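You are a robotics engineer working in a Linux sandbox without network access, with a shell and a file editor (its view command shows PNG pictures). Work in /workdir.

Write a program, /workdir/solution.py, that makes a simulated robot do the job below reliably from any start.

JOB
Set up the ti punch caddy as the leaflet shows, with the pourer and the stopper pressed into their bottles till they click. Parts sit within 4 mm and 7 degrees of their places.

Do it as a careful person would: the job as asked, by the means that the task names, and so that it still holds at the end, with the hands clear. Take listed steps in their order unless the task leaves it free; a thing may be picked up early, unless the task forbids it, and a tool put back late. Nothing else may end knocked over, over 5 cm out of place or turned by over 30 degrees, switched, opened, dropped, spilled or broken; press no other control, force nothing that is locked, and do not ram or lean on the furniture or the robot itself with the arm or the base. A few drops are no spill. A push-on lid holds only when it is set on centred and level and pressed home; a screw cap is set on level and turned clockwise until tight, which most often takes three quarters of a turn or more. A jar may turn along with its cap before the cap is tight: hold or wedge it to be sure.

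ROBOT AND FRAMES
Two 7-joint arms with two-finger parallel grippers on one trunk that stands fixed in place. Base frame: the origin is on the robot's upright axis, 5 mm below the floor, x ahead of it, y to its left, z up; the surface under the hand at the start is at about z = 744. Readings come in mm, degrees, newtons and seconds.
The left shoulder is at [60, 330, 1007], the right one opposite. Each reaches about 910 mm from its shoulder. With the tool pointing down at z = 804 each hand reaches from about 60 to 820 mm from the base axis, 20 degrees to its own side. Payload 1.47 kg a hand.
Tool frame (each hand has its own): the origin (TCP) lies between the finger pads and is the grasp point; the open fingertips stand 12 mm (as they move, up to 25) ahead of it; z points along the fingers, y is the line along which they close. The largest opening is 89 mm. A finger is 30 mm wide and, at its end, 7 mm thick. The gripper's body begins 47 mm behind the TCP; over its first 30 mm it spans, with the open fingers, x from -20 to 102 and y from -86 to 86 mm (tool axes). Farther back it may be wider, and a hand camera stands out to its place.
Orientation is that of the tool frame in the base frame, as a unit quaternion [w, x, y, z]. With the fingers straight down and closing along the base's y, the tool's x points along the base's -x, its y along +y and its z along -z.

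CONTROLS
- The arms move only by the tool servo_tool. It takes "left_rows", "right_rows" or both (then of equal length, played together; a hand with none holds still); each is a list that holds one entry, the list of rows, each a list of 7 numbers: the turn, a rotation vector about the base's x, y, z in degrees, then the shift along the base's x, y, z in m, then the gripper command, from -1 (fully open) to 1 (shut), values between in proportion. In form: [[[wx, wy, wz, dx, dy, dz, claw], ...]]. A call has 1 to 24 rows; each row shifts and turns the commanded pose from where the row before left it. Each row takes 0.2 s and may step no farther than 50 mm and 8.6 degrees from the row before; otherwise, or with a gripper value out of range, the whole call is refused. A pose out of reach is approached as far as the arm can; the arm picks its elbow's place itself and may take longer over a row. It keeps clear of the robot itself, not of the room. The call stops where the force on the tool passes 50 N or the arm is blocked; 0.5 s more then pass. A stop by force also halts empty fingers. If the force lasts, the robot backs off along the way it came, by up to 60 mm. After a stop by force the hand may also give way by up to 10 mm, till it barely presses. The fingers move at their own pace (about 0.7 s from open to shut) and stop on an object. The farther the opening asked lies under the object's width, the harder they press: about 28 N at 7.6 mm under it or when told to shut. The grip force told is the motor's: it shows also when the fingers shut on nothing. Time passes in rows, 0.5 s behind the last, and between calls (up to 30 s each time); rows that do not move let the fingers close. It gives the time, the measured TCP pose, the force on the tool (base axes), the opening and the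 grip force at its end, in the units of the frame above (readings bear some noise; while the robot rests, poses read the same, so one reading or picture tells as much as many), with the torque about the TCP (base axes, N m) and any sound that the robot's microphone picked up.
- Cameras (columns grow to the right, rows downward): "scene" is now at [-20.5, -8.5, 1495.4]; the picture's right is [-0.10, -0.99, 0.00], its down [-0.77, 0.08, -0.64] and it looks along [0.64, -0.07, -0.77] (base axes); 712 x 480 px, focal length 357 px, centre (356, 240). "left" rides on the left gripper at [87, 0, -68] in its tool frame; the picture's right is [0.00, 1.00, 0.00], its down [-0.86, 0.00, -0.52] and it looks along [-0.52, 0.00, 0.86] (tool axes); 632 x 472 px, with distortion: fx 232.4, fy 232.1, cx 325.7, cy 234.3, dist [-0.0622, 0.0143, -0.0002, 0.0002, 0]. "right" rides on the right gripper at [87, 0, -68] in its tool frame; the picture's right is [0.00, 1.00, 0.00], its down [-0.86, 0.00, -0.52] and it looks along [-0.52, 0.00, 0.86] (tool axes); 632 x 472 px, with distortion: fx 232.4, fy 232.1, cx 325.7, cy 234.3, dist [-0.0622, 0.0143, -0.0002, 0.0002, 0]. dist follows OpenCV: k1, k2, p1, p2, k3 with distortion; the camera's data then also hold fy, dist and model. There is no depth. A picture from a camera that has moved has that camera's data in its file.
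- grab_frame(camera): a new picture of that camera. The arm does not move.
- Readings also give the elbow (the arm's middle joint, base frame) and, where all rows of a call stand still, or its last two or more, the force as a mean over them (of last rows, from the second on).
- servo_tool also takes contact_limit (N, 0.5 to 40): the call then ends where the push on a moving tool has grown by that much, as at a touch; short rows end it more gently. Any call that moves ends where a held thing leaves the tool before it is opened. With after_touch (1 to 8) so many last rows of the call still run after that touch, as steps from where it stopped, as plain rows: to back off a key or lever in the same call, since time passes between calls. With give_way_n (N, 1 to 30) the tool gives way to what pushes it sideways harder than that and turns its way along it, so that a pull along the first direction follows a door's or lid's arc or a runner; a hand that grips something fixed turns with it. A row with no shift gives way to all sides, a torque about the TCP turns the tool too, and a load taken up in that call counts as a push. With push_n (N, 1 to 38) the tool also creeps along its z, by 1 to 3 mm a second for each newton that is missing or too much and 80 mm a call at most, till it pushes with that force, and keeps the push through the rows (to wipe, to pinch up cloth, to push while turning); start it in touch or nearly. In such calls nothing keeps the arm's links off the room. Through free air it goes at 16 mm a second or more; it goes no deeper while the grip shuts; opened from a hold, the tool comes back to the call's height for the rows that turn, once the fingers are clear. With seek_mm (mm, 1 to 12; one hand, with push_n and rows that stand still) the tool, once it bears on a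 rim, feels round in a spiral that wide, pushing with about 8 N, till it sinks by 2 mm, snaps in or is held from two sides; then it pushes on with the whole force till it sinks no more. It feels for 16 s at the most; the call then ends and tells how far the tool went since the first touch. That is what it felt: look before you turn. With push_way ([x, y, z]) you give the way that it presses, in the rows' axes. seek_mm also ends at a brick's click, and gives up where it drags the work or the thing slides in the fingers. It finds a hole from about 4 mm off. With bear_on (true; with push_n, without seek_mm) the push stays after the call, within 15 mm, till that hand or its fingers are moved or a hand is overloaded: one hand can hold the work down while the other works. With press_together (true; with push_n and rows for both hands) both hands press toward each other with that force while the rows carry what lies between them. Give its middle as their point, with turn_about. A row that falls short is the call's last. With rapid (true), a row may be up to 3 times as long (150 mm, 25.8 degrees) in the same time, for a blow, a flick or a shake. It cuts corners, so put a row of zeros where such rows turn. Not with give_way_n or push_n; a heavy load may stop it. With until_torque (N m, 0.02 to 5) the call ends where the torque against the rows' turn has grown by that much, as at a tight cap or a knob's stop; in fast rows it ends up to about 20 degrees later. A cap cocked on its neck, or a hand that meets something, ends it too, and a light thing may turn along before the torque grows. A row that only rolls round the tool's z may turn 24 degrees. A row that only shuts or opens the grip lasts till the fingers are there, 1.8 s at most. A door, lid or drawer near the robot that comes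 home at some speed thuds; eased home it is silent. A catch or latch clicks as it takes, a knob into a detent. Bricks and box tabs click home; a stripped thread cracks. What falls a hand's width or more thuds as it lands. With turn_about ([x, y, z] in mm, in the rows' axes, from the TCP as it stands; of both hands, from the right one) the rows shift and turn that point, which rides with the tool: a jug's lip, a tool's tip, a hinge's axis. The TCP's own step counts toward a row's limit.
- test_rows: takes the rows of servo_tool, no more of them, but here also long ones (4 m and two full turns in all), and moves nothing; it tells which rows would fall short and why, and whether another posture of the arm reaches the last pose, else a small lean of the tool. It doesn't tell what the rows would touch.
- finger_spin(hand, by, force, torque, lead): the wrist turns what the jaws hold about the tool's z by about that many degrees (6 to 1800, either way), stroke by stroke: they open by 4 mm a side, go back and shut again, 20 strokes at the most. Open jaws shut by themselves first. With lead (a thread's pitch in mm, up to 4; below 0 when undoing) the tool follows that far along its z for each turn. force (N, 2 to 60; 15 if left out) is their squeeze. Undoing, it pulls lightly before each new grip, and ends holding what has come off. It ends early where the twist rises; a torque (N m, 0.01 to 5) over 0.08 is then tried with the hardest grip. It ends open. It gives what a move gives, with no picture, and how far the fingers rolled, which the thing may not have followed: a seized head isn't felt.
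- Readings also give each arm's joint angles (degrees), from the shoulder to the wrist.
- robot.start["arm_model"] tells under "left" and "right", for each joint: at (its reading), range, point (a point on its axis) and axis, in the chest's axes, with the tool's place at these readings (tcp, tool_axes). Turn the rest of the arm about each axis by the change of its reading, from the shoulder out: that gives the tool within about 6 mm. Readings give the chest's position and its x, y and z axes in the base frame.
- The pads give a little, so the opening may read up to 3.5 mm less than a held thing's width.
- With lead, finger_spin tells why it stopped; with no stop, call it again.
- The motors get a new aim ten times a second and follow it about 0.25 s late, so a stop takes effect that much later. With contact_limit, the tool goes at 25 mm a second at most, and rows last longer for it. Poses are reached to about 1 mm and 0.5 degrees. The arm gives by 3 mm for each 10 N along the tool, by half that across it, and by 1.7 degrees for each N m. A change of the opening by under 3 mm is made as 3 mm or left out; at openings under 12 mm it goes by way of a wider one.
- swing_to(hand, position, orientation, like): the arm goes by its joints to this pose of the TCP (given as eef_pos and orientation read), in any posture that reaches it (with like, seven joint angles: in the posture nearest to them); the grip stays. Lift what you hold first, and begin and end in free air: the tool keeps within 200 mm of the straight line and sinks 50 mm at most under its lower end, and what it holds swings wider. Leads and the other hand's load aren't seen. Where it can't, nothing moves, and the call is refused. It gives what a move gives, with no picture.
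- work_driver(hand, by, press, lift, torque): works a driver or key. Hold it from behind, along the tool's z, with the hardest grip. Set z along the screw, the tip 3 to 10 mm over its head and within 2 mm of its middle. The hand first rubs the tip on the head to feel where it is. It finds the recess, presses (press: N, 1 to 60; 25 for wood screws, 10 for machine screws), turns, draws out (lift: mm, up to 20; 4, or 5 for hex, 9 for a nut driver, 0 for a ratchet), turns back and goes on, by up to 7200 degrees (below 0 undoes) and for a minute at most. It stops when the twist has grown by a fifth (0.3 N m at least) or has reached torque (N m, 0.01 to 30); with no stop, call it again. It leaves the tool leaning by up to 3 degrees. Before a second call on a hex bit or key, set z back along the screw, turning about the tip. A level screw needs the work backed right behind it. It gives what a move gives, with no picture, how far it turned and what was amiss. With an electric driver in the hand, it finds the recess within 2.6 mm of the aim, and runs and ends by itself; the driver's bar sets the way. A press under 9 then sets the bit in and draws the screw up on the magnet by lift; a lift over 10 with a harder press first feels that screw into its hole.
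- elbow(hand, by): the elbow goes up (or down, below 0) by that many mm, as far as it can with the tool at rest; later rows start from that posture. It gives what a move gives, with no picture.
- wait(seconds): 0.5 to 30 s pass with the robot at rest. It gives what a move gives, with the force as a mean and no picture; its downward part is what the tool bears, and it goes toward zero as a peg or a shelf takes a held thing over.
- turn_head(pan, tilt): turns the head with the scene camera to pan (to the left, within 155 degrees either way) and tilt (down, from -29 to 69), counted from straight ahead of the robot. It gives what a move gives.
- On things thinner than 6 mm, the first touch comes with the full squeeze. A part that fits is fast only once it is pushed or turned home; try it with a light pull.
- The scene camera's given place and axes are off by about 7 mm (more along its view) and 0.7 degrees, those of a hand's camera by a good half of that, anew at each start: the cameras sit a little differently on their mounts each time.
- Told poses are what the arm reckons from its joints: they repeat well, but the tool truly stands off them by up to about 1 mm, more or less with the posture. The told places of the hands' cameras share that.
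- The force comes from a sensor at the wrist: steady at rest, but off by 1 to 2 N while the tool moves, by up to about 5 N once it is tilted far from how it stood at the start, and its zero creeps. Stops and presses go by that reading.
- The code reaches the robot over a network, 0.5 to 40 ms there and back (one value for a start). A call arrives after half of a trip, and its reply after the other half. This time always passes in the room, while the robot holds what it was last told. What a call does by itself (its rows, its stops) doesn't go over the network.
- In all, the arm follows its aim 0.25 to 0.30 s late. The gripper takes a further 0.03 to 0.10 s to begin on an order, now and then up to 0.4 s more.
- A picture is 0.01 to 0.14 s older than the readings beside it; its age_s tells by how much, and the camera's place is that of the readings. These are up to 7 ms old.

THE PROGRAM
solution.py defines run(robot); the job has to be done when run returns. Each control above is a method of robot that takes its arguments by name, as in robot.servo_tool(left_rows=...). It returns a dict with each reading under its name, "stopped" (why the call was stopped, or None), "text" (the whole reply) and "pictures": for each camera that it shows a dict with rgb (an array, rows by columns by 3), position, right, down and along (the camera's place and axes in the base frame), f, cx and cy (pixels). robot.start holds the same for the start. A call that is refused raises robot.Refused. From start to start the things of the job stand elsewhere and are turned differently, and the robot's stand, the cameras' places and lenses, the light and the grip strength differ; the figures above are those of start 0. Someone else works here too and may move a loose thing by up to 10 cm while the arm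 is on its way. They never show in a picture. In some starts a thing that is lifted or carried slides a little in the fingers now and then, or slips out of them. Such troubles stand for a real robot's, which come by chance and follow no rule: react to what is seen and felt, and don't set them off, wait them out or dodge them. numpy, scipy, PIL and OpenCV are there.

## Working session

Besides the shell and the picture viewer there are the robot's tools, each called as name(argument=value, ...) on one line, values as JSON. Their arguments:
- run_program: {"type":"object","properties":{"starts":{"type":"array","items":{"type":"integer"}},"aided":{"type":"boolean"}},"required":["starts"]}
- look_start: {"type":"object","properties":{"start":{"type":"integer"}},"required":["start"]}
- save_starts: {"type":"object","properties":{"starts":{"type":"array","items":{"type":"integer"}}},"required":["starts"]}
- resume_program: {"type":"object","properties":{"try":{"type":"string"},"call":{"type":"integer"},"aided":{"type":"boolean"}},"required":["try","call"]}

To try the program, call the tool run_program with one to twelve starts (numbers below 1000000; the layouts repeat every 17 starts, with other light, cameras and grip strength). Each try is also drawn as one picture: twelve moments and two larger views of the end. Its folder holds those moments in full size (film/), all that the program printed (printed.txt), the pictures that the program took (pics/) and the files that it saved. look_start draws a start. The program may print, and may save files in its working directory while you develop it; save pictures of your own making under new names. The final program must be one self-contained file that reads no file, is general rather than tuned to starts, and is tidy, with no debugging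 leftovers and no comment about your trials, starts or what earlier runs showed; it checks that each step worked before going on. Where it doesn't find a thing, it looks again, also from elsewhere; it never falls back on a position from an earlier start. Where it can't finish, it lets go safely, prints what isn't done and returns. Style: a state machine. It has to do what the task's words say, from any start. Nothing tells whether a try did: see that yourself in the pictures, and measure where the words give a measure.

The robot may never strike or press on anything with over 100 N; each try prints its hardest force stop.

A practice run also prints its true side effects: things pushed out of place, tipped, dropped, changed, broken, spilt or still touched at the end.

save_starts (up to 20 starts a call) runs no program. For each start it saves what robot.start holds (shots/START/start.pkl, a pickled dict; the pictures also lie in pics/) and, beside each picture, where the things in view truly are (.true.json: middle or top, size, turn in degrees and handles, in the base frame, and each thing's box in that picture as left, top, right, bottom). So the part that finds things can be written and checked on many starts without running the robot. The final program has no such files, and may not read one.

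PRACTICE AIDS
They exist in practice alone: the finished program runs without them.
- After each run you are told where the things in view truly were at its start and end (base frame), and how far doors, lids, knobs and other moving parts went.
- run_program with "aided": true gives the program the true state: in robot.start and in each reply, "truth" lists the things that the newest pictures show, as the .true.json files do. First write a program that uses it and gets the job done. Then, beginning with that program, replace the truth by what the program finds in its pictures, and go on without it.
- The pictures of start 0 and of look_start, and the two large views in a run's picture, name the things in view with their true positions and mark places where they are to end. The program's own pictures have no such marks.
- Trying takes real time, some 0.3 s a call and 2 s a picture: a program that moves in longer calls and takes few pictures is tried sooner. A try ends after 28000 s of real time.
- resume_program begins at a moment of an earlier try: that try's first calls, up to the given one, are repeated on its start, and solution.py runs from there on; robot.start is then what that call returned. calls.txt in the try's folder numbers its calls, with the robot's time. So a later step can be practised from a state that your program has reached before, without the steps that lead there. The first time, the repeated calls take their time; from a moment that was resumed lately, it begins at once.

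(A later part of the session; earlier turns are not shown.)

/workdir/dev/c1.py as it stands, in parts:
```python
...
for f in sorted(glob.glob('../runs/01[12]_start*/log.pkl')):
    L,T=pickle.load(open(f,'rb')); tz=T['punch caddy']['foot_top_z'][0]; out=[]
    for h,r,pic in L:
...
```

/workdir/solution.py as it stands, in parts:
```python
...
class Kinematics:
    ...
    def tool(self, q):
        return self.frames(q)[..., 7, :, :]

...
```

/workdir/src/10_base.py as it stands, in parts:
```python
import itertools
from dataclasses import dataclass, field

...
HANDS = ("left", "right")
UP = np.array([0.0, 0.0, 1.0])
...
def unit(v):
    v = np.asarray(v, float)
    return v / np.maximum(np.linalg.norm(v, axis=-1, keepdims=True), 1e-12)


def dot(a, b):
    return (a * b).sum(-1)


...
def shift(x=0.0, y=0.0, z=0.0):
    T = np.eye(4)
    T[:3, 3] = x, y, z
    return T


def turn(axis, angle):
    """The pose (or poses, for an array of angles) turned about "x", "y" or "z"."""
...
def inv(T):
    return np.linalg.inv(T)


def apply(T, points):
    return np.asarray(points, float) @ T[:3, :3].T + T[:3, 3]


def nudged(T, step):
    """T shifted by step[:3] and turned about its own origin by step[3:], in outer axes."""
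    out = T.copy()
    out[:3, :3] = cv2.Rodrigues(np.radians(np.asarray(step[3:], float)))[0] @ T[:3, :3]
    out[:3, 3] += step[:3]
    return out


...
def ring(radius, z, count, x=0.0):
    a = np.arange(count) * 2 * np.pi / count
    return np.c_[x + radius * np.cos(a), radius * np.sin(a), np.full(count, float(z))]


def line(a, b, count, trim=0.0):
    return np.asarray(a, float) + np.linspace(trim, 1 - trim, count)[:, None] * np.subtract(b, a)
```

View /tmp/a.png

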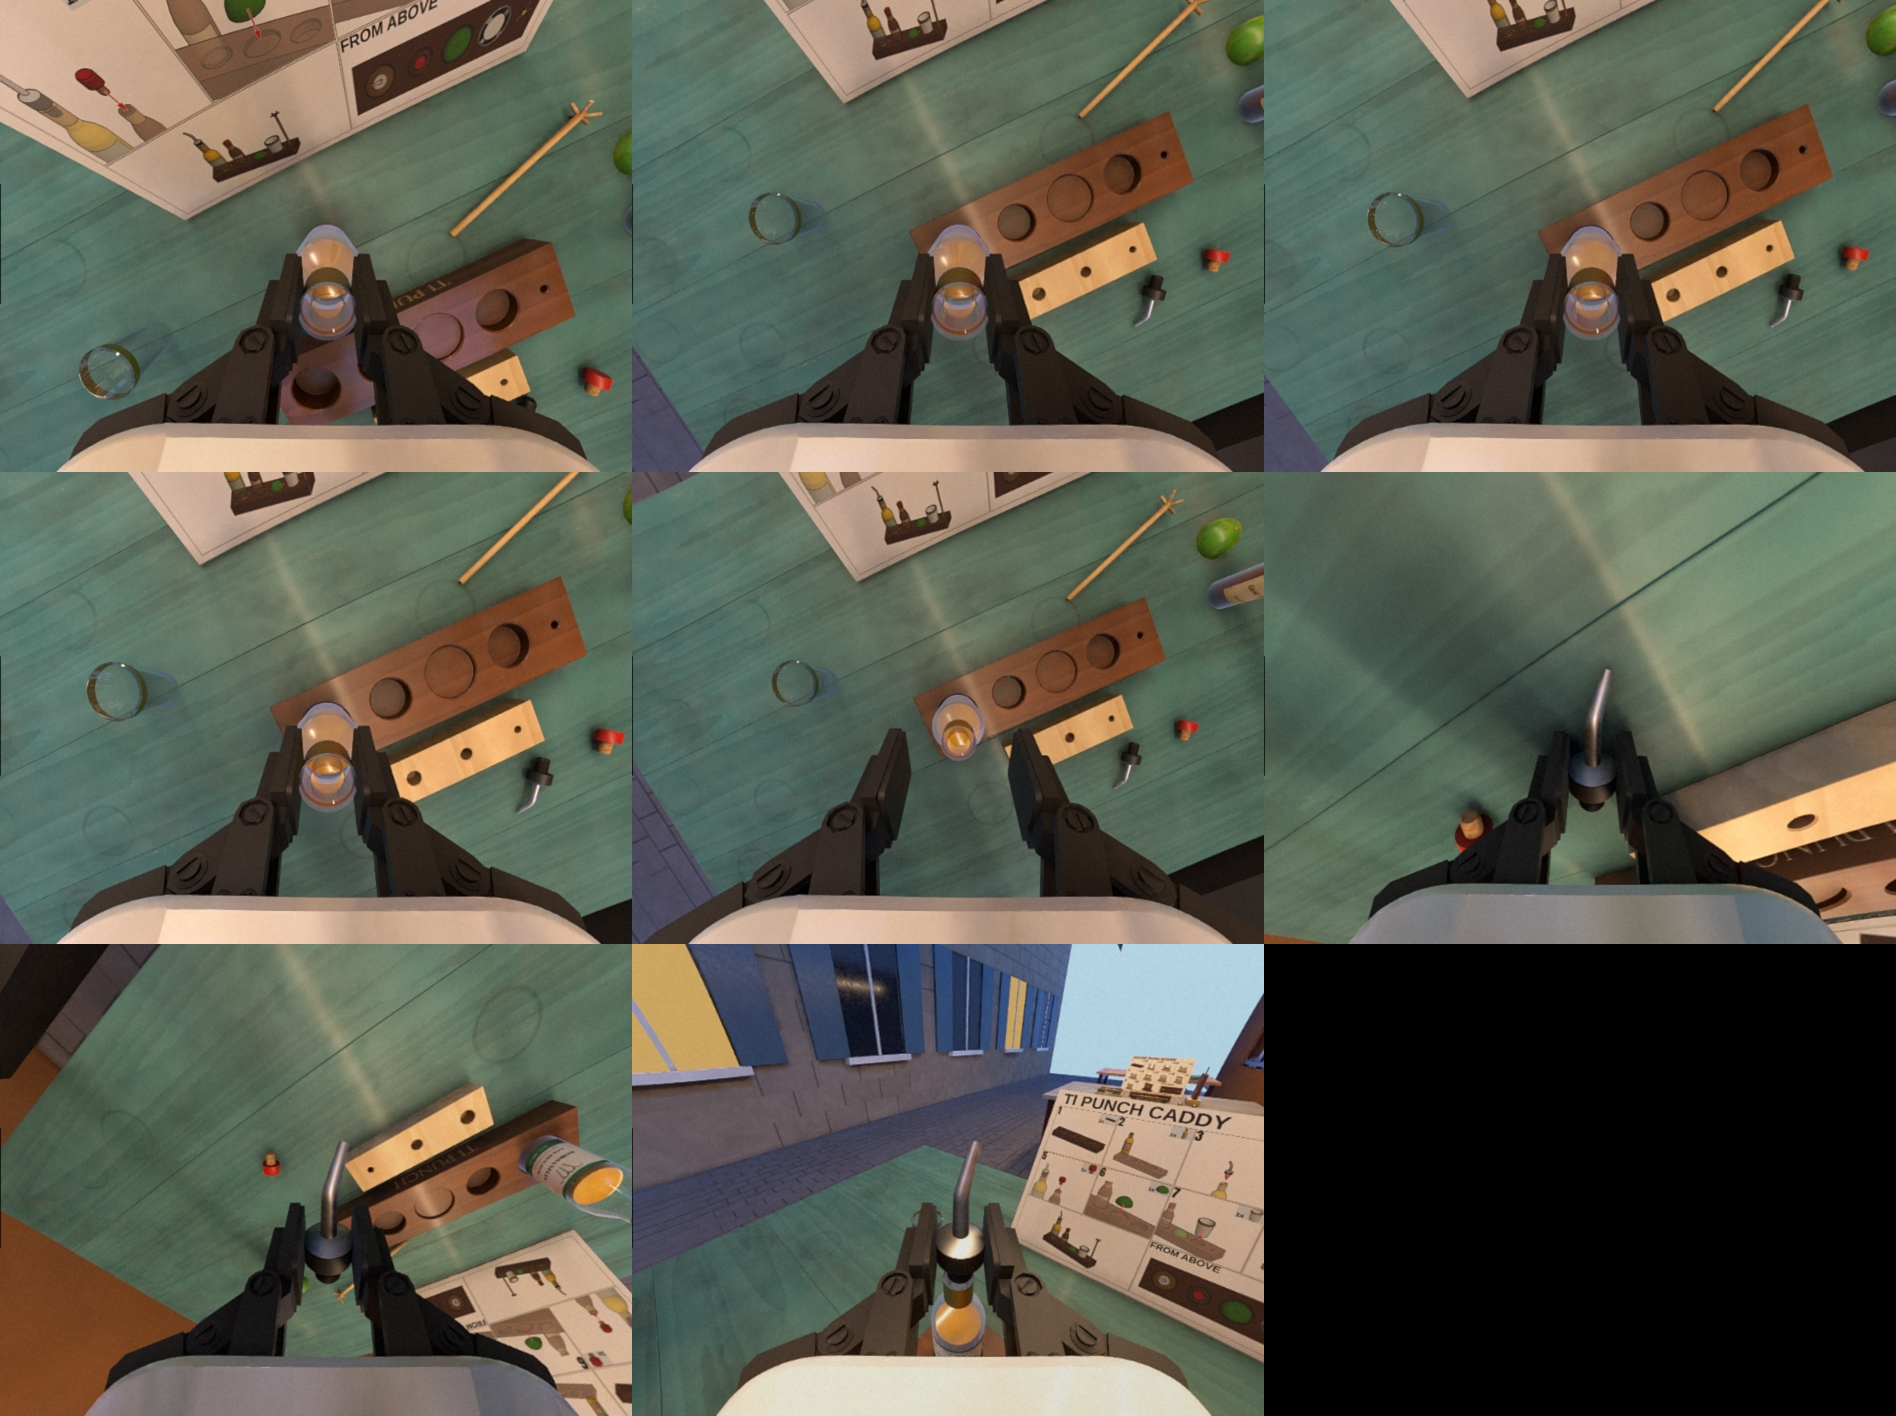

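```bash
cd /workdir && cat > build.sh <<'E'
#!/bin/bash
cd /workdir
cat src/*.py | python3 -c "import sys; print(sys.stdin.read().rstrip())" > dev/lib.py
if [ -n "$1" ]; then (cat dev/lib.py; echo; echo; cat "$@") > solution.py; fi
E
chmod +x build.sh
cat > src/30_shapes.py <<'E'
# ------------------------------------------------------------------ shapes

def box(x, y, z):
    """A solid for gap(): centre, half sizes, and the rounding of its upright edges."""
    limits = np.sort([x, y, z])
    return np.r_[limits.mean(1), np.ptp(limits, axis=1) / 2, 0]


def cylinder(radius, z):
    return np.r_[box((-radius, radius), (-radius, radius), z)[:6], radius]


def corners(solid):
    if solid[6]:
        return np.vstack([ring(solid[6], solid[2] + s * solid[5], 12) for s in (-1, 1)])
    return solid[:3] + solid[3:6] * np.array(list(itertools.product((-1, 1), repeat=3)))


def gap(solids, points):
    """Distance from each point to each solid; negative inside."""
    d = np.abs(points[:, None] - solids[:, :3]) - solids[:, 3:6]
    x, y, z = d[..., 0] + solids[:, 6], d[..., 1] + solids[:, 6], d[..., 2]

    def outside(a, b):
        return np.hypot(np.maximum(a, 0), np.maximum(b, 0)) + np.minimum(np.maximum(a, b), 0)

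    return outside(outside(x, y) - solids[:, 6], z)


def straight_edge(a, b, count):
    return np.c_[line(a, b, count, 0.08), np.tile(unit(np.subtract(b, a)), (count, 1))]


def round_edge(radius, z, count, x=0.0):
    return np.c_[ring(radius, z, count, x), np.cross(UP, ring(1, 0, count))]


class Cone:
    """A round piece from a to b. An end given as a number is that height on the z axis."""

    def __init__(self, a, b, radius_a, radius_b=None):
        self.a, self.b = (np.array(p, float) if np.ndim(p) else p * UP for p in (a, b))
        self.radii = radius_a, radius_a if radius_b is None else radius_b
        self.length, self.axis = np.linalg.norm(self.b - self.a), unit(self.b - self.a)
        u = unit(np.cross([0.1, 1, 0], self.axis))
        self.spokes = ring(1, 0, 24 if radius_a > 5 else 8)[:, :2] @ [u, np.cross(self.axis, u)]
        self.hull = np.vstack([self.section(0), self.section(1)])

    def section(self, t):
        return self.a + t * (self.b - self.a) + np.interp(t, (0, 1), self.radii) * self.spokes

    def surface(self):
        pitch, skip = (12, 1) if self.radii[0] > 15 else (5, 2)
        steps = np.linspace(0, 1, 2 + int(self.length / pitch))
        return np.vstack([self.section(t)[::skip] for t in steps])

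    def edges(self, eye):
        """Both end rims, and the two flanks as they are seen from the eye."""
        (ra, rb), height = self.radii, dot(eye - self.a, self.axis)
        toward = eye - self.a - height * self.axis
        c = (ra + (rb - ra) * height / self.length) / (np.linalg.norm(toward) + 1e-9)
        found = [np.c_[self.hull, np.tile(np.cross(self.axis, self.spokes), (2, 1))]]
        for side in (-1, 1) if abs(c) < 1 else ():
            out = c * unit(toward) + side * np.sqrt(1 - c * c) * np.cross(self.axis, unit(toward))
            found.append(straight_edge(self.a + ra * out, self.b + rb * out,
                                       int(2 * self.length ** 0.6)))
        return np.vstack(found)


class Slab:
    """A board `length` long in x, with its top face from a to b (each y, z)."""

    def __init__(self, length, a, b, depth, pitch):
        self.top = np.array([(-length / 2, *a), (length / 2, *a), (length / 2, *b), (-length / 2, *b)])
        self.hull = np.vstack([self.top, self.top - depth * UP])
        self.depth, self.pitch = depth, pitch

    def sides(self):
        for a, b in zip(self.top, np.roll(self.top, -1, axis=0)):
            yield a, b, 2 + int(np.linalg.norm(b - a) / self.pitch)

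    def surface(self):
        (a, b, n), (_, c, m), _, _ = self.sides()
        face = line(a, b, n // 2)[:, None] + line(0 * b, c - b, m // 2)
        rim = np.vstack([line(*side) for side in self.sides()])
        drops = np.arange(0, self.depth, 12)
        return np.vstack([face.reshape(-1, 3)] + [rim - drop * UP for drop in drops])

    def edges(self, eye):
        return np.vstack([straight_edge(*side) for side in self.sides()])


class Shape:
    """A rigid thing made of convex pieces, with further edges marked on it."""

    def __init__(self, pieces, marks=()):
        self.pieces, self.marks = pieces, list(marks)

    @cached_property
    def cloud(self):
        return np.vstack([piece.surface() for piece in self.pieces])

    @cached_property
    def solids(self):
        return np.array([box(*zip(p.hull.min(0), p.hull.max(0))) if p.b[:2].any()
                         else cylinder(max(p.radii), (p.a[2], p.b[2])) for p in self.pieces])

    def edges(self, eye):
        """Rows of point and direction: the marks, and the outline as seen from the eye."""
        along = unit(-eye)
        right = unit(np.cross(along, [0.3, 0.5, 0.8]))
        axes = np.c_[right, np.cross(along, right), along]

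        def flat(points):
            p = (points - eye) @ axes
            return (p[:, :2] * np.linalg.norm(eye) / np.maximum(p[:, 2:], 1)).astype(np.float32)

        hulls = [cv2.convexHull(flat(piece.hull)) for piece in self.pieces]
        found = list(self.marks)
        for piece, own in zip(self.pieces, hulls):
            edge = piece.edges(eye)
            found.append(edge[[all(cv2.pointPolygonTest(hull, p, True) < (0.05 if hull is own else 0.2)
                                   for hull in hulls) or isinstance(piece, Slab)
                               for p in flat(edge[:, :3]).tolist()]])
        return np.vstack(found)


def fingertip(width):
    """How far the fingertips stand ahead of the TCP at that opening."""
    return np.interp(width, (15, 25, 40, 50, 60, 70, 80, 89),
                     (24.5, 24.4, 23.6, 22.4, 20.7, 18.3, 15.2, 11.7))


def gripper(width):
    """The hand's solids in the tool frame; the first four are the fingers."""
    tip, y = fingertip(width), width / 2
    steps = ((15.5, y, y + 7, 0, 15), (15.5, y, y + 14, 15, 48), (18, y + 3, y + 28, 38, 60),
             (18, 14, 60 + 0.29 * width, 58, 95))
    solids = [box((-x, x), (s * inner, s * outer), (tip - back, tip - front))
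              for x, inner, outer, front, back in steps for s in (-1, 1)]
    return np.array(solids + [
        box((-24, 27), (-54, 54), (-80, -47)), box((-38, 38), (-54, 54), (-175, -80)),
        box((-55, -30), (-18, 18), (-118, -80)), box((68, 108), (-22, 22), (-104, -61)),
        box((35, 90), (-20, 20), (-128, -92))])


def finger_edges(width):
    """The edges of the hand that its own camera sees."""
    tip, edges = fingertip(width), [straight_edge((27.1, -20, -47), (27.1, 20, -47), 14)]
    for s in (-1, 1):
        y = s * (width / 2 + 0.1)
        outer = s * (width / 2 + 7.05)
        edges += [straight_edge((-9, y, tip), (9, y, tip), 10),
                  straight_edge((-14.9, y, tip - 9), (-14.9, y, tip - 37), 14),
                  straight_edge((15.7, y + 3 * s, tip - 1.3), (15.7, y + 6 * s, tip - 1.3), 4),
                  straight_edge((15.7, outer, tip - 3), (15.7, outer, tip - 15), 8)]
    return Shape([], edges)


E
sed -i 's/^from dataclasses import dataclass, field/from dataclasses import dataclass, field\nfrom functools import cached_property/' src/10_base.py
cat > src/40_view.py <<'E'
# ------------------------------------------------------------------- views

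def sample(image, uv):
    """The image's values at pixel positions of shape (..., 2); zero outside the image."""
    flat = np.clip(uv, -9, 9999).reshape(-1, 2).astype(np.float32)
    grid = np.resize(flat, (len(flat) // 512 + 1, 512, 2))
    values = cv2.remap(image, grid, None, cv2.INTER_LINEAR)
    return values.reshape(-1, *image.shape[2:])[:len(flat)].reshape(uv.shape[:-1] + image.shape[2:])


class Camera:
    """Where a hand's camera sits on the tool: as it is told, and as it is measured."""

    def __init__(self):
        self.told = shift(87.5, 0.3, -68.7) @ turn("y", -31.13) @ turn("z", 90)
        self.mount = self.told


class View:
    """One picture of a hand's camera, with the state of that hand."""

    def __init__(self, picture, camera, position, width):
        self.camera, self.width = camera, width
        axes = Rotation.from_matrix(np.c_[picture["right"], picture["down"], picture["along"]])
        self.tool = shift(*position)
        self.tool[:3, :3] = axes.as_matrix() @ camera.told[:3, :3].T
        self.focal = np.array([picture["f"], picture.get("fy", picture["f"])])
        self.centre = np.array([picture["cx"], picture["cy"]])
        self.distortion = picture.get("dist", np.zeros(5))
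        self.image = cv2.GaussianBlur(picture["rgb"].astype(np.float32), (0, 0), 0.6)

    @property
    def pose(self):
        return self.tool @ self.camera.mount

    def pixels(self, points):
        """Where points, given in the camera's frame, appear."""
        k1, k2, p1, p2, _ = self.distortion
        depth = np.maximum(points[..., 2], 1)
        x, y = points[..., 0] / depth, points[..., 1] / depth
        r2 = np.minimum(x * x + y * y, 5)
        gain = 1 + (k1 + k2 * r2) * r2 + 2 * (p1 * y + p2 * x)
        return np.stack([x * gain + p2 * r2, y * gain + p1 * r2], axis=-1) * self.focal + self.centre

    def project(self, points):
        return self.pixels(apply(inv(self.pose), points))

    def cover(self, things=()):
        """For each pixel, how far below the camera the view is sure to be free of these things."""
        height = self.pose[2, 3]
        hulls = [(height - hull[:, 2].max(), hull) for thing in things
                 for hull in (apply(thing.pose, piece.hull) for piece in thing.kind.shape.pieces)]
        hulls += [(-FAR, apply(self.tool, corners(solid))) for solid in gripper(self.width)[:9]]
        free = np.zeros(self.image.shape[:2], np.float32)
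        free[3:-3, 3:-3] = 2 * FAR
        for drop, hull in sorted(hulls, key=lambda entry: -entry[0]):
            local = apply(inv(self.pose), hull)
            if local[:, 2].min() > 5:
                outline = cv2.convexHull(self.pixels(local).round().astype(np.int32))
                cv2.fillConvexPoly(free, outline, FAR + drop)
        return cv2.erode(free, np.ones((5, 5)))

    def sees(self, points, cover):
        return sample(cover, self.project(points)) > FAR + self.pose[2, 3] - points[..., 2]

    def cross_edge(self, uv, normal, reach):
        """The offset and strength of the likeliest edge along each normal."""
        steps = np.arange(-reach - 1, reach + 1.01, 0.5)
        across = uv[:, None] + normal[:, None] * steps[:, None]
        sideways = normal[:, None, ::-1] * (-1, 1)
        profile = sum(sample(self.image, across + k * sideways) for k in (-1, 0, 1)) / 3
        slope = np.linalg.norm(profile[:, 2:] - profile[:, :-2], axis=2)
        before, here, after = slope[:, :-2], slope[:, 1:-1], slope[:, 2:]
        peaks = here * (here >= before) * (here >= after)
        best = np.arange(len(uv)), np.argmax(peaks * np.exp(-(steps[2:-2] / reach) ** 2), axis=1)
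        bend = np.minimum(before - 2 * here + after, -1e-6)
        return steps[2:-2][best[1]] + 0.25 * np.clip((before - after) / bend, -1, 1)[best], peaks[best]


FAR = 1000.0


def fit_edges(tracks, place, sigma, reaches):
    """Finds the x, about zero within sigma, that lays the shapes' edges on the pictures' edges.

    tracks lists (view, shape, cover), and place(x) each shape's pose in its camera's frame.
    Returns x, its uncertainty, and the share of the visible edges that were met.
    """
    sigma = np.maximum(sigma, 1e-4)
    x = np.zeros(len(sigma))
    for reach in reaches:
        points, normals, found, weights = [], [], [], []
        for (view, shape, cover), T in zip(tracks, place(x)):
            edge = shape.edges(inv(T)[:3, 3])
            if cover is not None:
                edge = edge[view.sees(apply(view.pose @ T, edge[:, :3]), cover)]
            uv = view.pixels(apply(T, edge[:, :3]))
            normal = unit(view.pixels(apply(T, edge[:, :3] + 0.1 * edge[:, 3:])) - uv)[:, ::-1] * (1, -1)
            offset, strength = view.cross_edge(uv, normal, reach)
            points.append(edge[:, :3])
            normals.append(normal)
            found.append(uv + normal * offset[:, None])
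            weights.append(np.clip((strength - 3) / 15, 0, 1))
        normals, found, weights = np.vstack(normals), np.vstack(found), np.hstack(weights)

        def misses(x):
            uv = [track[0].pixels(apply(T, p)) for track, T, p in zip(tracks, place(x), points)]
            return dot(np.vstack(uv) - found, normals)

        miss = misses(x)
        J = np.stack([(misses(x + 1e-3 * e) - miss) / 1e-3 for e in np.eye(len(x))], axis=1)
        step = np.zeros(len(x))
        for _ in range(8):
            w = 4 * weights / (1 + ((miss + J @ step) / (reach / 3)) ** 2) ** 2
            H = J.T @ (J * w[:, None]) + np.diag(sigma ** -2)
            step = -np.linalg.solve(H, J.T @ (w * miss) + x / sigma ** 2)
        x = x + step
    met = (np.abs(miss + J @ step) < 0.9) & (weights > 0.1)
    return x, np.sqrt(np.diag(inv(H))), met.sum() / max(len(met), 12)


E
./build.sh
cat > dev/t1.py <<'E'
from lib import *
import pickle,glob
np.set_printoptions(precision=2,suppress=True,linewidth=170)
L5=pickle.load(open('/workdir/runs/005_start6/log.pkl','rb'));L6=pickle.load(open('/workdir/runs/006_start6/log.pkl','rb'))
xb=np.load('x6b.npy')
C={h:Camera() for h in HANDS}
for h,m in zip(HANDS,(xb[:6],xb[6:12])): C[h].mount=C[h].told@nudged(np.eye(4),m)
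print(C['left'].told, xb[:13])
mk=lambda r:View(r[4],C[r[1]],r[2][0],r[3])
if __name__=='__main__':
  ims=[]
  for r in [L6[14]]+L5[14:18]+[L6[1]]:
    v=mk(r); c=v.cover(); im=r[4]['rgb'].copy(); im=(255*(im/255)**.6).astype(np.uint8)
    cs,_=cv2.findContours((c>1).astype(np.uint8),cv2.RETR_LIST,cv2.CHAIN_APPROX_NONE); cv2.drawContours(im,cs,-1,(255,255,0),1); ims.append(im[220:])
  cv2.imwrite('/tmp/a.png',np.vstack([np.hstack(ims[i:i+2]) for i in (0,2,4)])[...,::-1])
E
cd dev && python3 t1.py
```

```text
[[  0.    -0.86  -0.52  87.5 ]
 [  1.     0.     0.     0.3 ]
 [  0.    -0.52   0.86 -68.7 ]
 [  0.     0.     0.     1.  ]] [ -0.78   5.31   8.59   0.06  -0.16  -0.16  -1.83   1.72   1.26  -0.14   0.12  -0.25 740.27]
```

View /tmp/a.png

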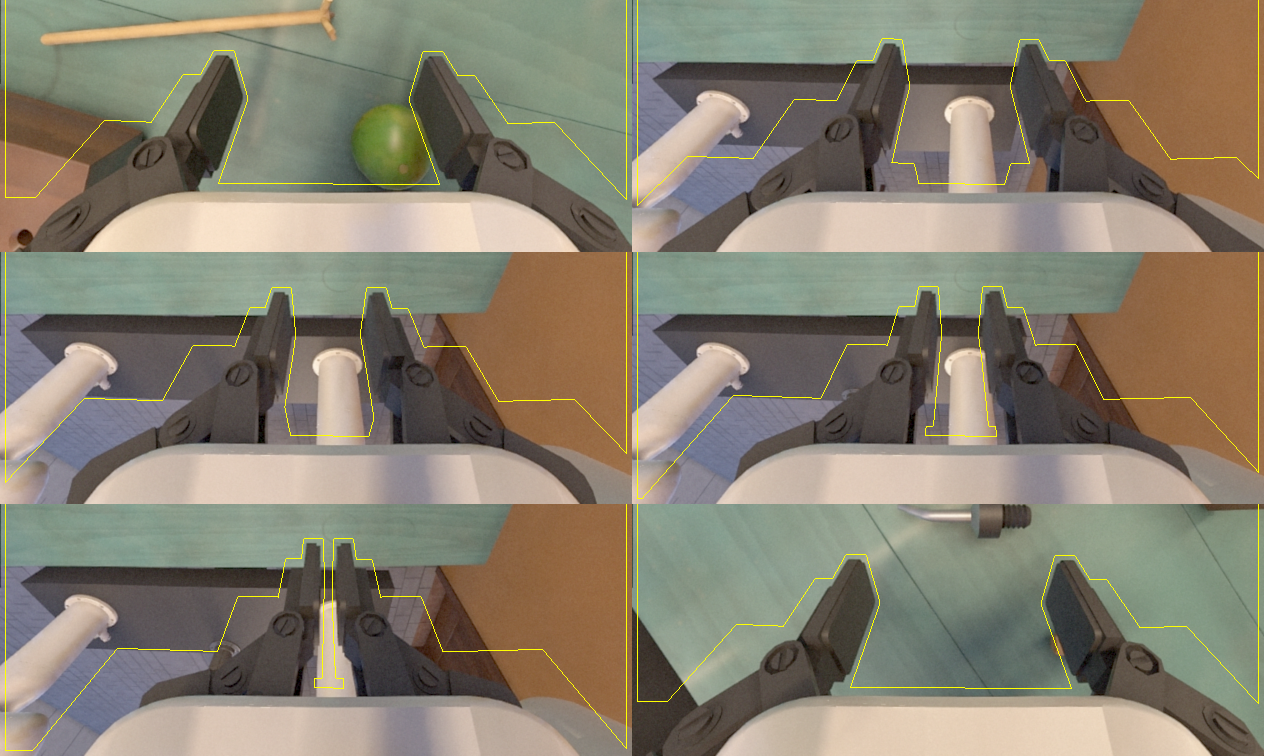

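```bash
cd /workdir && sed -i 's/(18, y + 3, y + 28, 38, 60),/(18, y + 3, y + 24, 42, 62),/; s/(18, 14, 60 + 0.29 \* width, 58, 95))/(16, 14, 54 + 0.36 * width, 60, 95))/' src/30_shapes.py && ./build.sh && cd dev && cat > data.py <<'E'
from lib import *
import pickle,glob,time,sys
np.set_printoptions(precision=2,suppress=True,linewidth=190)
NAMES={'rum':'small rum bottle','syrup':'small syrup bottle','pourer':'rum pourer','stopper':'syrup stopper','lime':'serving lime','glass':'small punch glass','stick':'forked swizzle stick','caddy':'punch caddy','block':'drying block','leaflet':'leaflet'}
STARTS=list(range(17))+[33]
def load(s):
    L,T=pickle.load(open(glob.glob(f'/workdir/runs/01[12]_start{s}/log.pkl')[0],'rb'))
    C={h:Camera() for h in HANDS}
    return C,[View(p,C[h],r[h+'_eef_pos'],r[h+'_gripper_width']) for h,r,p in L],{k:T[n] for k,n in NAMES.items() if n in T}
def sheet(ims,cols,fn='/tmp/a.png'):
    ims=list(ims)
    while len(ims)%cols: ims.append(0*ims[0])
    cv2.imwrite(fn,np.clip(np.vstack([np.hstack(ims[i:i+cols]) for i in range(0,len(ims),cols)]),0,255).astype(np.uint8)[...,::-1])
def crop(v,uv,size=200,sc=None,dots=True):
    c=(uv.min(0)+uv.max(0))/2; sc=sc or min(5,size/(np.ptp(uv,axis=0).max()+16))
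    im=cv2.warpAffine(v.image,np.array([[sc,0,size/2-c[0]*sc],[0,sc,size/2-c[1]*sc]]),(size,size),flags=cv2.INTER_CUBIC)
    if dots:
        for u in np.clip((uv-c)*sc+size/2,0,size-1).round().astype(int): im[u[1],u[0]]=(0,255,255)
    return im
E
cat > t2.py <<'E'
from data import *
def rough(camera,views):
    v=views[0]; e=finger_edges(v.width).edges(camera.told[:3,3])
    P=apply(inv(camera.told),e[:,:3]);Q=apply(inv(camera.told),e[:,:3]+.1*e[:,3:])
    n=unit(v.pixels(Q)-v.pixels(P))[:,::-1]*(1,-1)
    g=np.array(list(itertools.product(np.arange(-9,9.1,1),np.arange(-9,9.1,1),np.arange(-15,15.1,1.5))))
    uv=v.pixels(P-g[:,None])
    im=np.log(np.mean([w.image for w in views],0)+10)
    s=np.minimum(np.linalg.norm(sample(im,uv+1.5*n)-sample(im,uv-1.5*n),axis=-1),1).mean(1)
    camera.mount=camera.told@shift(*g[s.argmax()]); return g[s.argmax()],s.max()
if __name__=='__main__':
  out={}
  for s in STARTS:
    C,V,T=load(s); t0=time.time()
    r=[rough(C[h],[v for v in V if v.camera is C[h]]) for h in HANDS]
    tz=T['caddy']['foot_top_z'][0]
    cad=Shape([Slab(336,(-45,37),(45,37),37,10)],[round_edge(r,37,int(r),x) for x,r in((-121.2,26.85),(-47.2,22.1),(19.1,27),(88.8,23.4),(144.2,4))])
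    P0=shift(*T['caddy']['centre'][:2],740)@turn('z',T['caddy']['yaw'])
    M=lambda x:{C[h]:C[h].mount@nudged(np.eye(4),x[6*i:6*i+6]) for i,h in enumerate(HANDS)}
    def place(x):
        m=M(x); P=nudged(P0,x[12:18])
        return [inv(nudged(v.tool,x[18+6*i:24+6*i])@m[v.camera])@P for i,v in enumerate(V)]+[inv(m[v.camera]) for v in V]
    x,sd,q=fit_edges([(v,cad,v.cover()) for v in V]+[(v,finger_edges(v.width),None) for v in V],place,[3,3,3,.4,.4,.4]*2+[9,9,9,0,0,3]+[.45,.45,.45,.05,.05,.05]*len(V),(7,5,3,2,1.5))
    print(s,r[0][0]+x[:3],x[3:6],r[1][0]+x[6:9],x[9:12],'dz',(740+x[14]-tz).round(1),x[[12,13,17]],round(q,2),round(time.time()-t0,1),abs(x[[0,1,2,6,7,8]]).max().round(1))
    m=M(x); out[s]={h:m[C[h]] for h in HANDS}
  pickle.dump(out,open('mounts.pkl','wb')); print(sd[:18])
E
python3 t2.py
```

```text
0 [ 0.34 -2.47  4.45] [-0.25  0.16  0.3 ] [-4.58 -4.94 -1.05] [-0.39 -0.38 -0.01] dz -0.2 [0.03 0.38 0.27] 0.92 0.4 0.5
1 [6.95 1.04 0.28] [-0.07  0.46 -0.3 ] [-2.94 -2.91 -5.09] [ 0.32  0.13 -0.16] dz -1.2 [ 0.85  0.72 -0.09] 0.94 0.4 1.1
2 [ 0.18  2.3  14.47] [0.06 0.22 0.02] [ 2.17 -0.24 -6.92] [ 0.03 -0.66  0.16] dz -0.7 [1.51 1.55 0.11] 0.92 0.4 1.2
3 [-2.04  0.98  7.8 ] [ 0.55 -0.02 -0.47] [ 2.87 -0.99  2.9 ] [0.15 0.23 0.36] dz -0.3 [ 3.13  0.48 -0.22] 0.91 0.4 1.0
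4 [1.41 0.08 3.38] [-0.12  0.24 -0.17] [5.18 2.88 2.44] [-0.21  0.21 -0.21] dz -1.8 [ 0.95  0.96 -0.11] 0.93 0.4 1.1
5 [ 2.47 -1.15 -2.1 ] [ 0.3  -0.36  0.05] [-4.44  2.18  2.87] [-0.15  0.1  -0.04] dz -1.5 [-0.08  2.2   0.42] 0.94 0.4 0.6
6 [-0.37  5.34  8.57] [ 0.08 -0.33 -0.07] [-1.96  1.77  1.28] [-0.11  0.18 -0.26] dz -2.7 [1.14 1.07 0.05] 0.95 0.4 1.0
7 [-1.54  0.96  8.49] [ 0.1  -0.36 -0.07] [1.27 2.69 5.33] [ 0.08 -0.25  0.15] dz 0.5 [1.13 1.26 0.36] 0.92 0.4 0.7
8 [-1.18 -1.72  2.55] [-0.16 -0.16  0.28] [ 0.74 -1.48 13.08] [ 0.2   0.08 -0.16] dz -0.5 [1.64 0.06 0.23] 0.92 0.4 0.8
9 [1.34 2.19 1.95] [-0.22 -0.27 -0.08] [5.37 1.1  6.11] [-0.09  0.11  0.43] dz -0.6 [ 1.14  2.19 -0.09] 0.9 0.4 0.5
10 [-3.18  2.29 -0.24] [-0.27  0.14  0.01] [ 4.75  1.   -1.56] [-0.31 -0.16  0.34] dz -1.8 [-0.1   2.35  0.67] 0.93 0.4 0.8
11 [ 0.25  1.7  14.21] [-0.24 -0.03 -0.33] [-7.55  3.08  2.83] [ 0.35 -0.25 -0.4 ] dz -2.6 [ 0.32 -0.7  -0.06] 0.94 0.4 0.8
12 [1.39 2.83 7.29] [-0.22 -0.24  0.13] [-2.04  2.99  4.03] [ 0.2   0.02 -0.25] dz -0.2 [ 1.88  0.36 -0.04] 0.93 0.4 0.5
13 [ 5.58 -3.73  2.51] [-0.06 -0.17 -0.13] [0.37 3.98 6.59] [0.1  0.32 0.19] dz -1.3 [1.19 1.86 0.26] 0.93 0.4 0.7
14 [ 0.99 -0.56  0.77] [0.23 0.09 0.36] [-0.4   2.01  1.29] [0.57 0.05 0.17] dz -2.5 [ 0.84  1.24 -0.17] 0.91 0.4 1.0
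15 [-1.84  1.52  6.45] [-0.08  0.41  0.07] [-3.04  2.51  3.77] [-0.05 -0.05 -0.07] dz 0.0 [ 1.99  0.79 -0.44] 0.93 0.4 0.8
16 [0.7  1.42 3.91] [ 0.36 -0.14  0.25] [0.82 0.56 3.19] [-0.42 -0.42 -0.36] dz -1.3 [ 1.35 -0.01 -0.09] 0.9 0.4 0.8
33 [-5.81  4.65  0.38] [-0.1  -0.14  0.13] [-2.95  2.88  2.37] [-0.35  0.09  0.26] dz -2.8 [ 0.14 -0.23 -0.09] 0.91 0.4 0.9
[0.15 0.07 0.04 0.05 0.06 0.03 0.1  0.07 0.03 0.04 0.04 0.03 0.35 0.37 0.42 0.   0.   0.05]
```

```bash
cd /workdir/dev && cat > t3.py <<'E'
from data import *
from t2 import rough
for off,fs in ((0,1),(-.5,1),(-1,1)):
  R=[]
  for s in STARTS:
    C,V,T=load(s)
    for v in V: v.centre=v.centre+off; v.focal=v.focal*fs
    r=[rough(C[h],[v for v in V if v.camera is C[h]]) for h in HANDS]
    tz=T['caddy']['foot_top_z'][0]
    cad=Shape([Slab(336,(-45,37),(45,37),37,10)],[round_edge(r,37,int(r),x) for x,r in((-121.2,26.85),(-47.2,22.1),(19.1,27),(88.8,23.4),(144.2,4))])
    P0=shift(*T['caddy']['centre'][:2],740)@turn('z',T['caddy']['yaw'])
    M=lambda x:{C[h]:C[h].mount@nudged(np.eye(4),x[6*i:6*i+6]) for i,h in enumerate(HANDS)}
    def place(x):
        m=M(x); P=nudged(P0,x[12:18])
        return [inv(nudged(v.tool,x[18+6*i:24+6*i])@m[v.camera])@P for i,v in enumerate(V)]+[inv(m[v.camera]) for v in V]
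    x,sd,q=fit_edges([(v,cad,v.cover()) for v in V]+[(v,finger_edges(v.width),None) for v in V],place,[3,3,3,.4,.4,.4]*2+[9,9,9,0,0,3]+[.45,.45,.45,.05,.05,.05]*len(V),(7,5,3,2,1.5))
    R.append(np.r_[r[0][0]+x[:3],x[3:6],r[1][0]+x[6:9],x[9:12],740+x[14]-tz,x[[12,13,17]],100*q,x[18:].reshape(-1,6).std(0)*10])
  R=np.array(R);print(off,fs);print(R.mean(0));print(R.std(0))
E
python3 t3.py; python3 -c "
import pickle,numpy as np
for s in range(6):
    d=pickle.load(open(f'../shots/{s}/start.pkl','rb'))
    print([np.round(d['pictures'][h]['position']-d[h+'_eef_pos'],1) for h in ('left','right')])
"
```

```text
0 1
[ 0.31  0.98  4.73 -0.01 -0.03 -0.   -0.35  1.06  2.41 -0.   -0.04  0.01 -1.19  1.06  0.92  0.05 92.45  2.86  3.46  2.38  0.4   0.24  0.25]
[2.85 2.25 4.58 0.23 0.25 0.22 3.53 2.29 4.3  0.27 0.26 0.25 0.98 0.81 0.86 0.26 1.34 1.02 2.38 0.9  0.2  0.08 0.11]
-0.5 1
[ 0.15  0.95  4.65  0.1  -0.06 -0.   -0.51  1.01  2.35  0.09 -0.07  0.   -0.98  0.89  0.41  0.05 92.39  2.77  3.36  2.43  0.4   0.24  0.24]
[2.85 2.25 4.59 0.23 0.25 0.22 3.54 2.3  4.31 0.27 0.26 0.25 0.99 0.82 0.85 0.26 1.28 0.94 2.24 0.96 0.2  0.07 0.1 ]
-1 1
[-0.01  0.93  4.58  0.21 -0.09 -0.   -0.66  0.96  2.28  0.18 -0.11  0.   -0.77  0.73 -0.11  0.05 92.26  2.83  3.35  2.62  0.41  0.25  0.25]
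[2.85 2.25 4.59 0.23 0.25 0.22 3.55 2.3  4.31 0.26 0.26 0.25 1.   0.83 0.86 0.27 1.28 0.88 2.17 0.96 0.2  0.07 0.09]
[array([-87.9,   0.5,  68.4]), array([-87.1,   0.5,  69. ])]
[array([-88. ,   0.6,  68.5]), array([-87.3,   0.4,  69.1])]
[array([-88.3,   0.4,  68.1]), array([-87.4,   0.7,  69.1])]
[array([-88.2,   0.2,  68.3]), array([-87.6,   0. ,  69.2])]
[array([-87.9,   0.6,  68.1]), array([-87.8,   0.4,  68.8])]
[array([-88.2,   0.4,  68.3]), array([-87.3,   0.4,  69.2])]
```

```bash
cd /workdir/dev && cat > t4.py <<'E'
from data import *
MT=pickle.load(open('mounts.pkl','rb'))
def feats(v):
    im=v.image+4; m=(im[...,1]>1.12*im[...,0])&(im[...,1]>im[...,2]*.97)&(im[...,1]>40)
    l=np.log(im/np.median(im[m],0)); return np.dstack([l[...,0]-l[...,1],l[...,2]-l[...,1],l[...,1]]).astype(np.float32)
S={}
spec={'caddy':('caddy',np.vstack([line((-160,s*36,37),(160,s*36,37),20) for s in(-1,1)])),'hole':('caddy',np.vstack([ring(15,37,6,x) for x in(-121,-47,89)])),
'block':('block',np.vstack([line((-80,s*17,30),(80,s*17,30),10) for s in(-1,1)])),
'rumtop':('rum',ring(14,100,8)),'rumbody':('rum',line((0,0,10),(0,0,70),6)),'rumfoil':('rum',line((0,0,135),(0,0,145),3)),'rumlip':('rum',line((0,0,160),(0,0,168),3)),
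'syrtop':('syrup',ring(10,66,8)),'syrbody':('syrup',line((0,0,10),(0,0,45),6)),'syrfoil':('syrup',line((0,0,92),(0,0,102),3)),'syrlip':('syrup',line((0,0,115),(0,0,123),3)),
'lime':('lime',ring(14,8,8)),'stick':('stick',None),'stopper':('stopper',None),'pourer':('pourer',None),'table':('glass',ring(70,0,12)),'glass':('glass',line((0,0,5),(0,0,60),5)),'rim':('glass',ring(27.3,69,12)),
'leaflet':('leaflet',np.vstack([line((-190,-97+z*.56,z),(190,-97+z*.56,z),10) for z in(20,100,200)]))}
for s in STARTS:
    C,V,T=load(s)
    for h in HANDS: C[h].mount=MT[s][h]
    tz=T['caddy']['foot_top_z'][0]-1
    for v in V:
        f=feats(v); c=v.cover()
        for k,(n,P) in spec.items():
            if n not in T: continue
            cen=np.add(T[n]['centre'],(1,1,-1))
            if P is None:
                W=cen+np.vstack([ring(r,0,12) for r in ((0,1.5) if n=='stick' else (7,) if n=='stopper' else (16,))])
                if not v.sees(W,c).all(): continue
                x=sample(f,v.project(W)); x=x[[x[:,0].argmax() if n!='pourer' else x[:,2].argmin()]]
            else:
                W=apply(shift(*cen[:2],tz)@turn('z',T[n]['yaw']),P); W=W[v.sees(W,c)]
                if not len(W): continue
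                x=sample(f,v.project(W))
            S.setdefault(k,[]).append(x)
for k,x in S.items():
    x=np.vstack(x); p=np.percentile(x,(5,20,50,80,95),axis=0).T; print(f'{k:8}',len(x),'a',p[0],'b',p[1],'L',p[2])
E
python3 t4.py
```

```text
caddy    5037 a [0.55 0.62 0.7  0.75 0.79] b [-0.42 -0.32 -0.23 -0.16 -0.1 ] L [-0.56 -0.48 -0.36 -0.18 -0.02]
hole     2268 a [0.5  0.56 0.67 0.94 1.09] b [-0.77 -0.59 -0.23 -0.11 -0.06] L [-2.18 -1.73 -0.79 -0.45 -0.23]
block    2190 a [0.35 0.44 0.48 0.51 0.53] b [-0.32 -0.29 -0.26 -0.22 -0.19] L [0.34 0.4  0.44 0.49 0.53]
rumtop   785 a [0.38 0.52 0.59 0.62 0.64] b [-1.05 -0.93 -0.75 -0.46 -0.14] L [-0.    0.23  0.28  0.33  0.53]
rumbody  633 a [0.25 0.37 0.5  0.59 0.63] b [-0.75 -0.56 -0.32 -0.11  0.01] L [-0.51 -0.35 -0.18  0.18  0.32]
rumfoil  270 a [0.28 0.35 0.48 0.58 0.65] b [-1.04 -0.94 -0.82 -0.41 -0.11] L [-0.71 -0.65 -0.54 -0.13  0.54]
rumlip   243 a [0.33 0.42 0.5  0.57 0.62] b [-0.78 -0.34 -0.14  0.01  0.1 ] L [-0.9  -0.78 -0.54 -0.02  0.36]
pourer   107 a [0.08 0.2  0.3  0.4  0.46] b [-0.12 -0.07 -0.03  0.01  0.06] L [-1.59 -1.35 -1.12 -0.84 -0.57]
table    1266 a [-0.06 -0.02  0.04  0.1   0.36] b [-0.2  -0.02 -0.    0.01  0.02] L [-0.3  -0.08  0.02  0.1   0.19]
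glass    499 a [-0.03  0.01  0.06  0.12  0.2 ] b [-0.18 -0.02 -0.    0.03  0.08] L [-0.47 -0.25 -0.12  0.01  0.12]
rim      1117 a [0.03 0.07 0.12 0.18 0.26] b [-0.26 -0.13 -0.04  0.01  0.06] L [-0.51 -0.39 -0.24 -0.11  0.01]
leaflet  2672 a [0.35 0.38 0.41 0.52 0.62] b [-0.2  -0.13 -0.03 -0.01  0.02] L [-0.84 -0.19  0.22  0.44  0.52]
syrtop   897 a [0.36 0.64 0.87 0.96 1.04] b [-0.59 -0.43 -0.25 -0.09  0.04] L [-0.72 -0.63 -0.52 -0.37  0.21]
syrbody  699 a [0.31 0.42 0.48 0.62 0.78] b [-0.29 -0.24 -0.09  0.05  0.17] L [-0.88 -0.71 -0.41 -0.12  0.09]
syrfoil  319 a [0.18 0.28 0.41 0.55 0.88] b [-0.95 -0.86 -0.72 -0.35 -0.02] L [-0.73 -0.63 -0.55 -0.43 -0.15]
syrlip   300 a [0.29 0.36 0.43 0.53 0.99] b [-0.56 -0.2  -0.07  0.05  0.13] L [-0.95 -0.82 -0.65 -0.48 -0.08]
lime     876 a [-0.14 -0.08  0.    0.08  0.13] b [-1.36 -1.25 -1.09 -0.87 -0.69] L [-0.08  0.02  0.13  0.23  0.3 ]
stick    109 a [0.44 0.47 0.48 0.5  0.54] b [-0.34 -0.31 -0.27 -0.25 -0.24] L [-0.03  0.09  0.24  0.35  0.39]
stopper  115 a [1.27 1.39 1.49 1.6  1.7 ] b [-0.59 -0.31 -0.19 -0.12 -0.06] L [-1.5  -1.22 -1.02 -0.79 -0.64]
```

```bash
cd /workdir/dev && python3 -c "
from data import *
C,V,T=load(16); sheet([v.image for v in V],3); print(T['leaflet'],T['stopper'], load(33)[2]['stopper'])
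MT=pickle.load(open('mounts.pkl','rb')); ims=[]
for n,r in (('rum',26),('syrup',21)):
  for s in STARTS[:8]:
    C,V,T=load(s)
    for h in HANDS: C[h].mount=MT[s][h]
    if n not in T: ims.append(np.zeros((220,360,3))); continue
    P=shift(*np.add(T[n]['centre'][:2],1),T['caddy']['foot_top_z'][0]-1)@turn('z',T[n]['yaw']+90)
    G=apply(P,np.stack([ring(r,z,360) for z in np.arange(110,0,-.5)])); N=ring(1,0,360)@P[:3,:3].T
    A=0;W=1e-9
    for v in V:
        w=(np.maximum(dot(unit(v.pose[:3,3]-G),N),0)**4*v.sees(G,v.cover()))[...,None]; A=A+w*sample(v.image,v.project(G)); W=W+w
    im=A/W; im[::20,:8]=255; im[:8,::30]=255; ims.append(im)
sheet(ims,4,'/tmp/b.png')
"
```

```text
{'name': 'leaflet', 'centre': [447.0, 67.0, 873.0], 'size': [420.0, 193.0, 265.0], 'yaw': 96.0, 'tilt': 0, 'foot_top_z': [741.0, 1006.0]} {'name': 'syrup stopper', 'centre': [923.0, -149.0, 753.0], 'size': [24.0, 24.0, 29.0], 'yaw': -109.0, 'tilt': 90, 'foot_top_z': [741.0, 765.0]} {'name': 'syrup stopper', 'centre': [923.0, -148.0, 753.0], 'size': [24.0, 24.0, 29.0], 'yaw': -109.0, 'tilt': 90, 'foot_top_z': [741.0, 765.0]}
```

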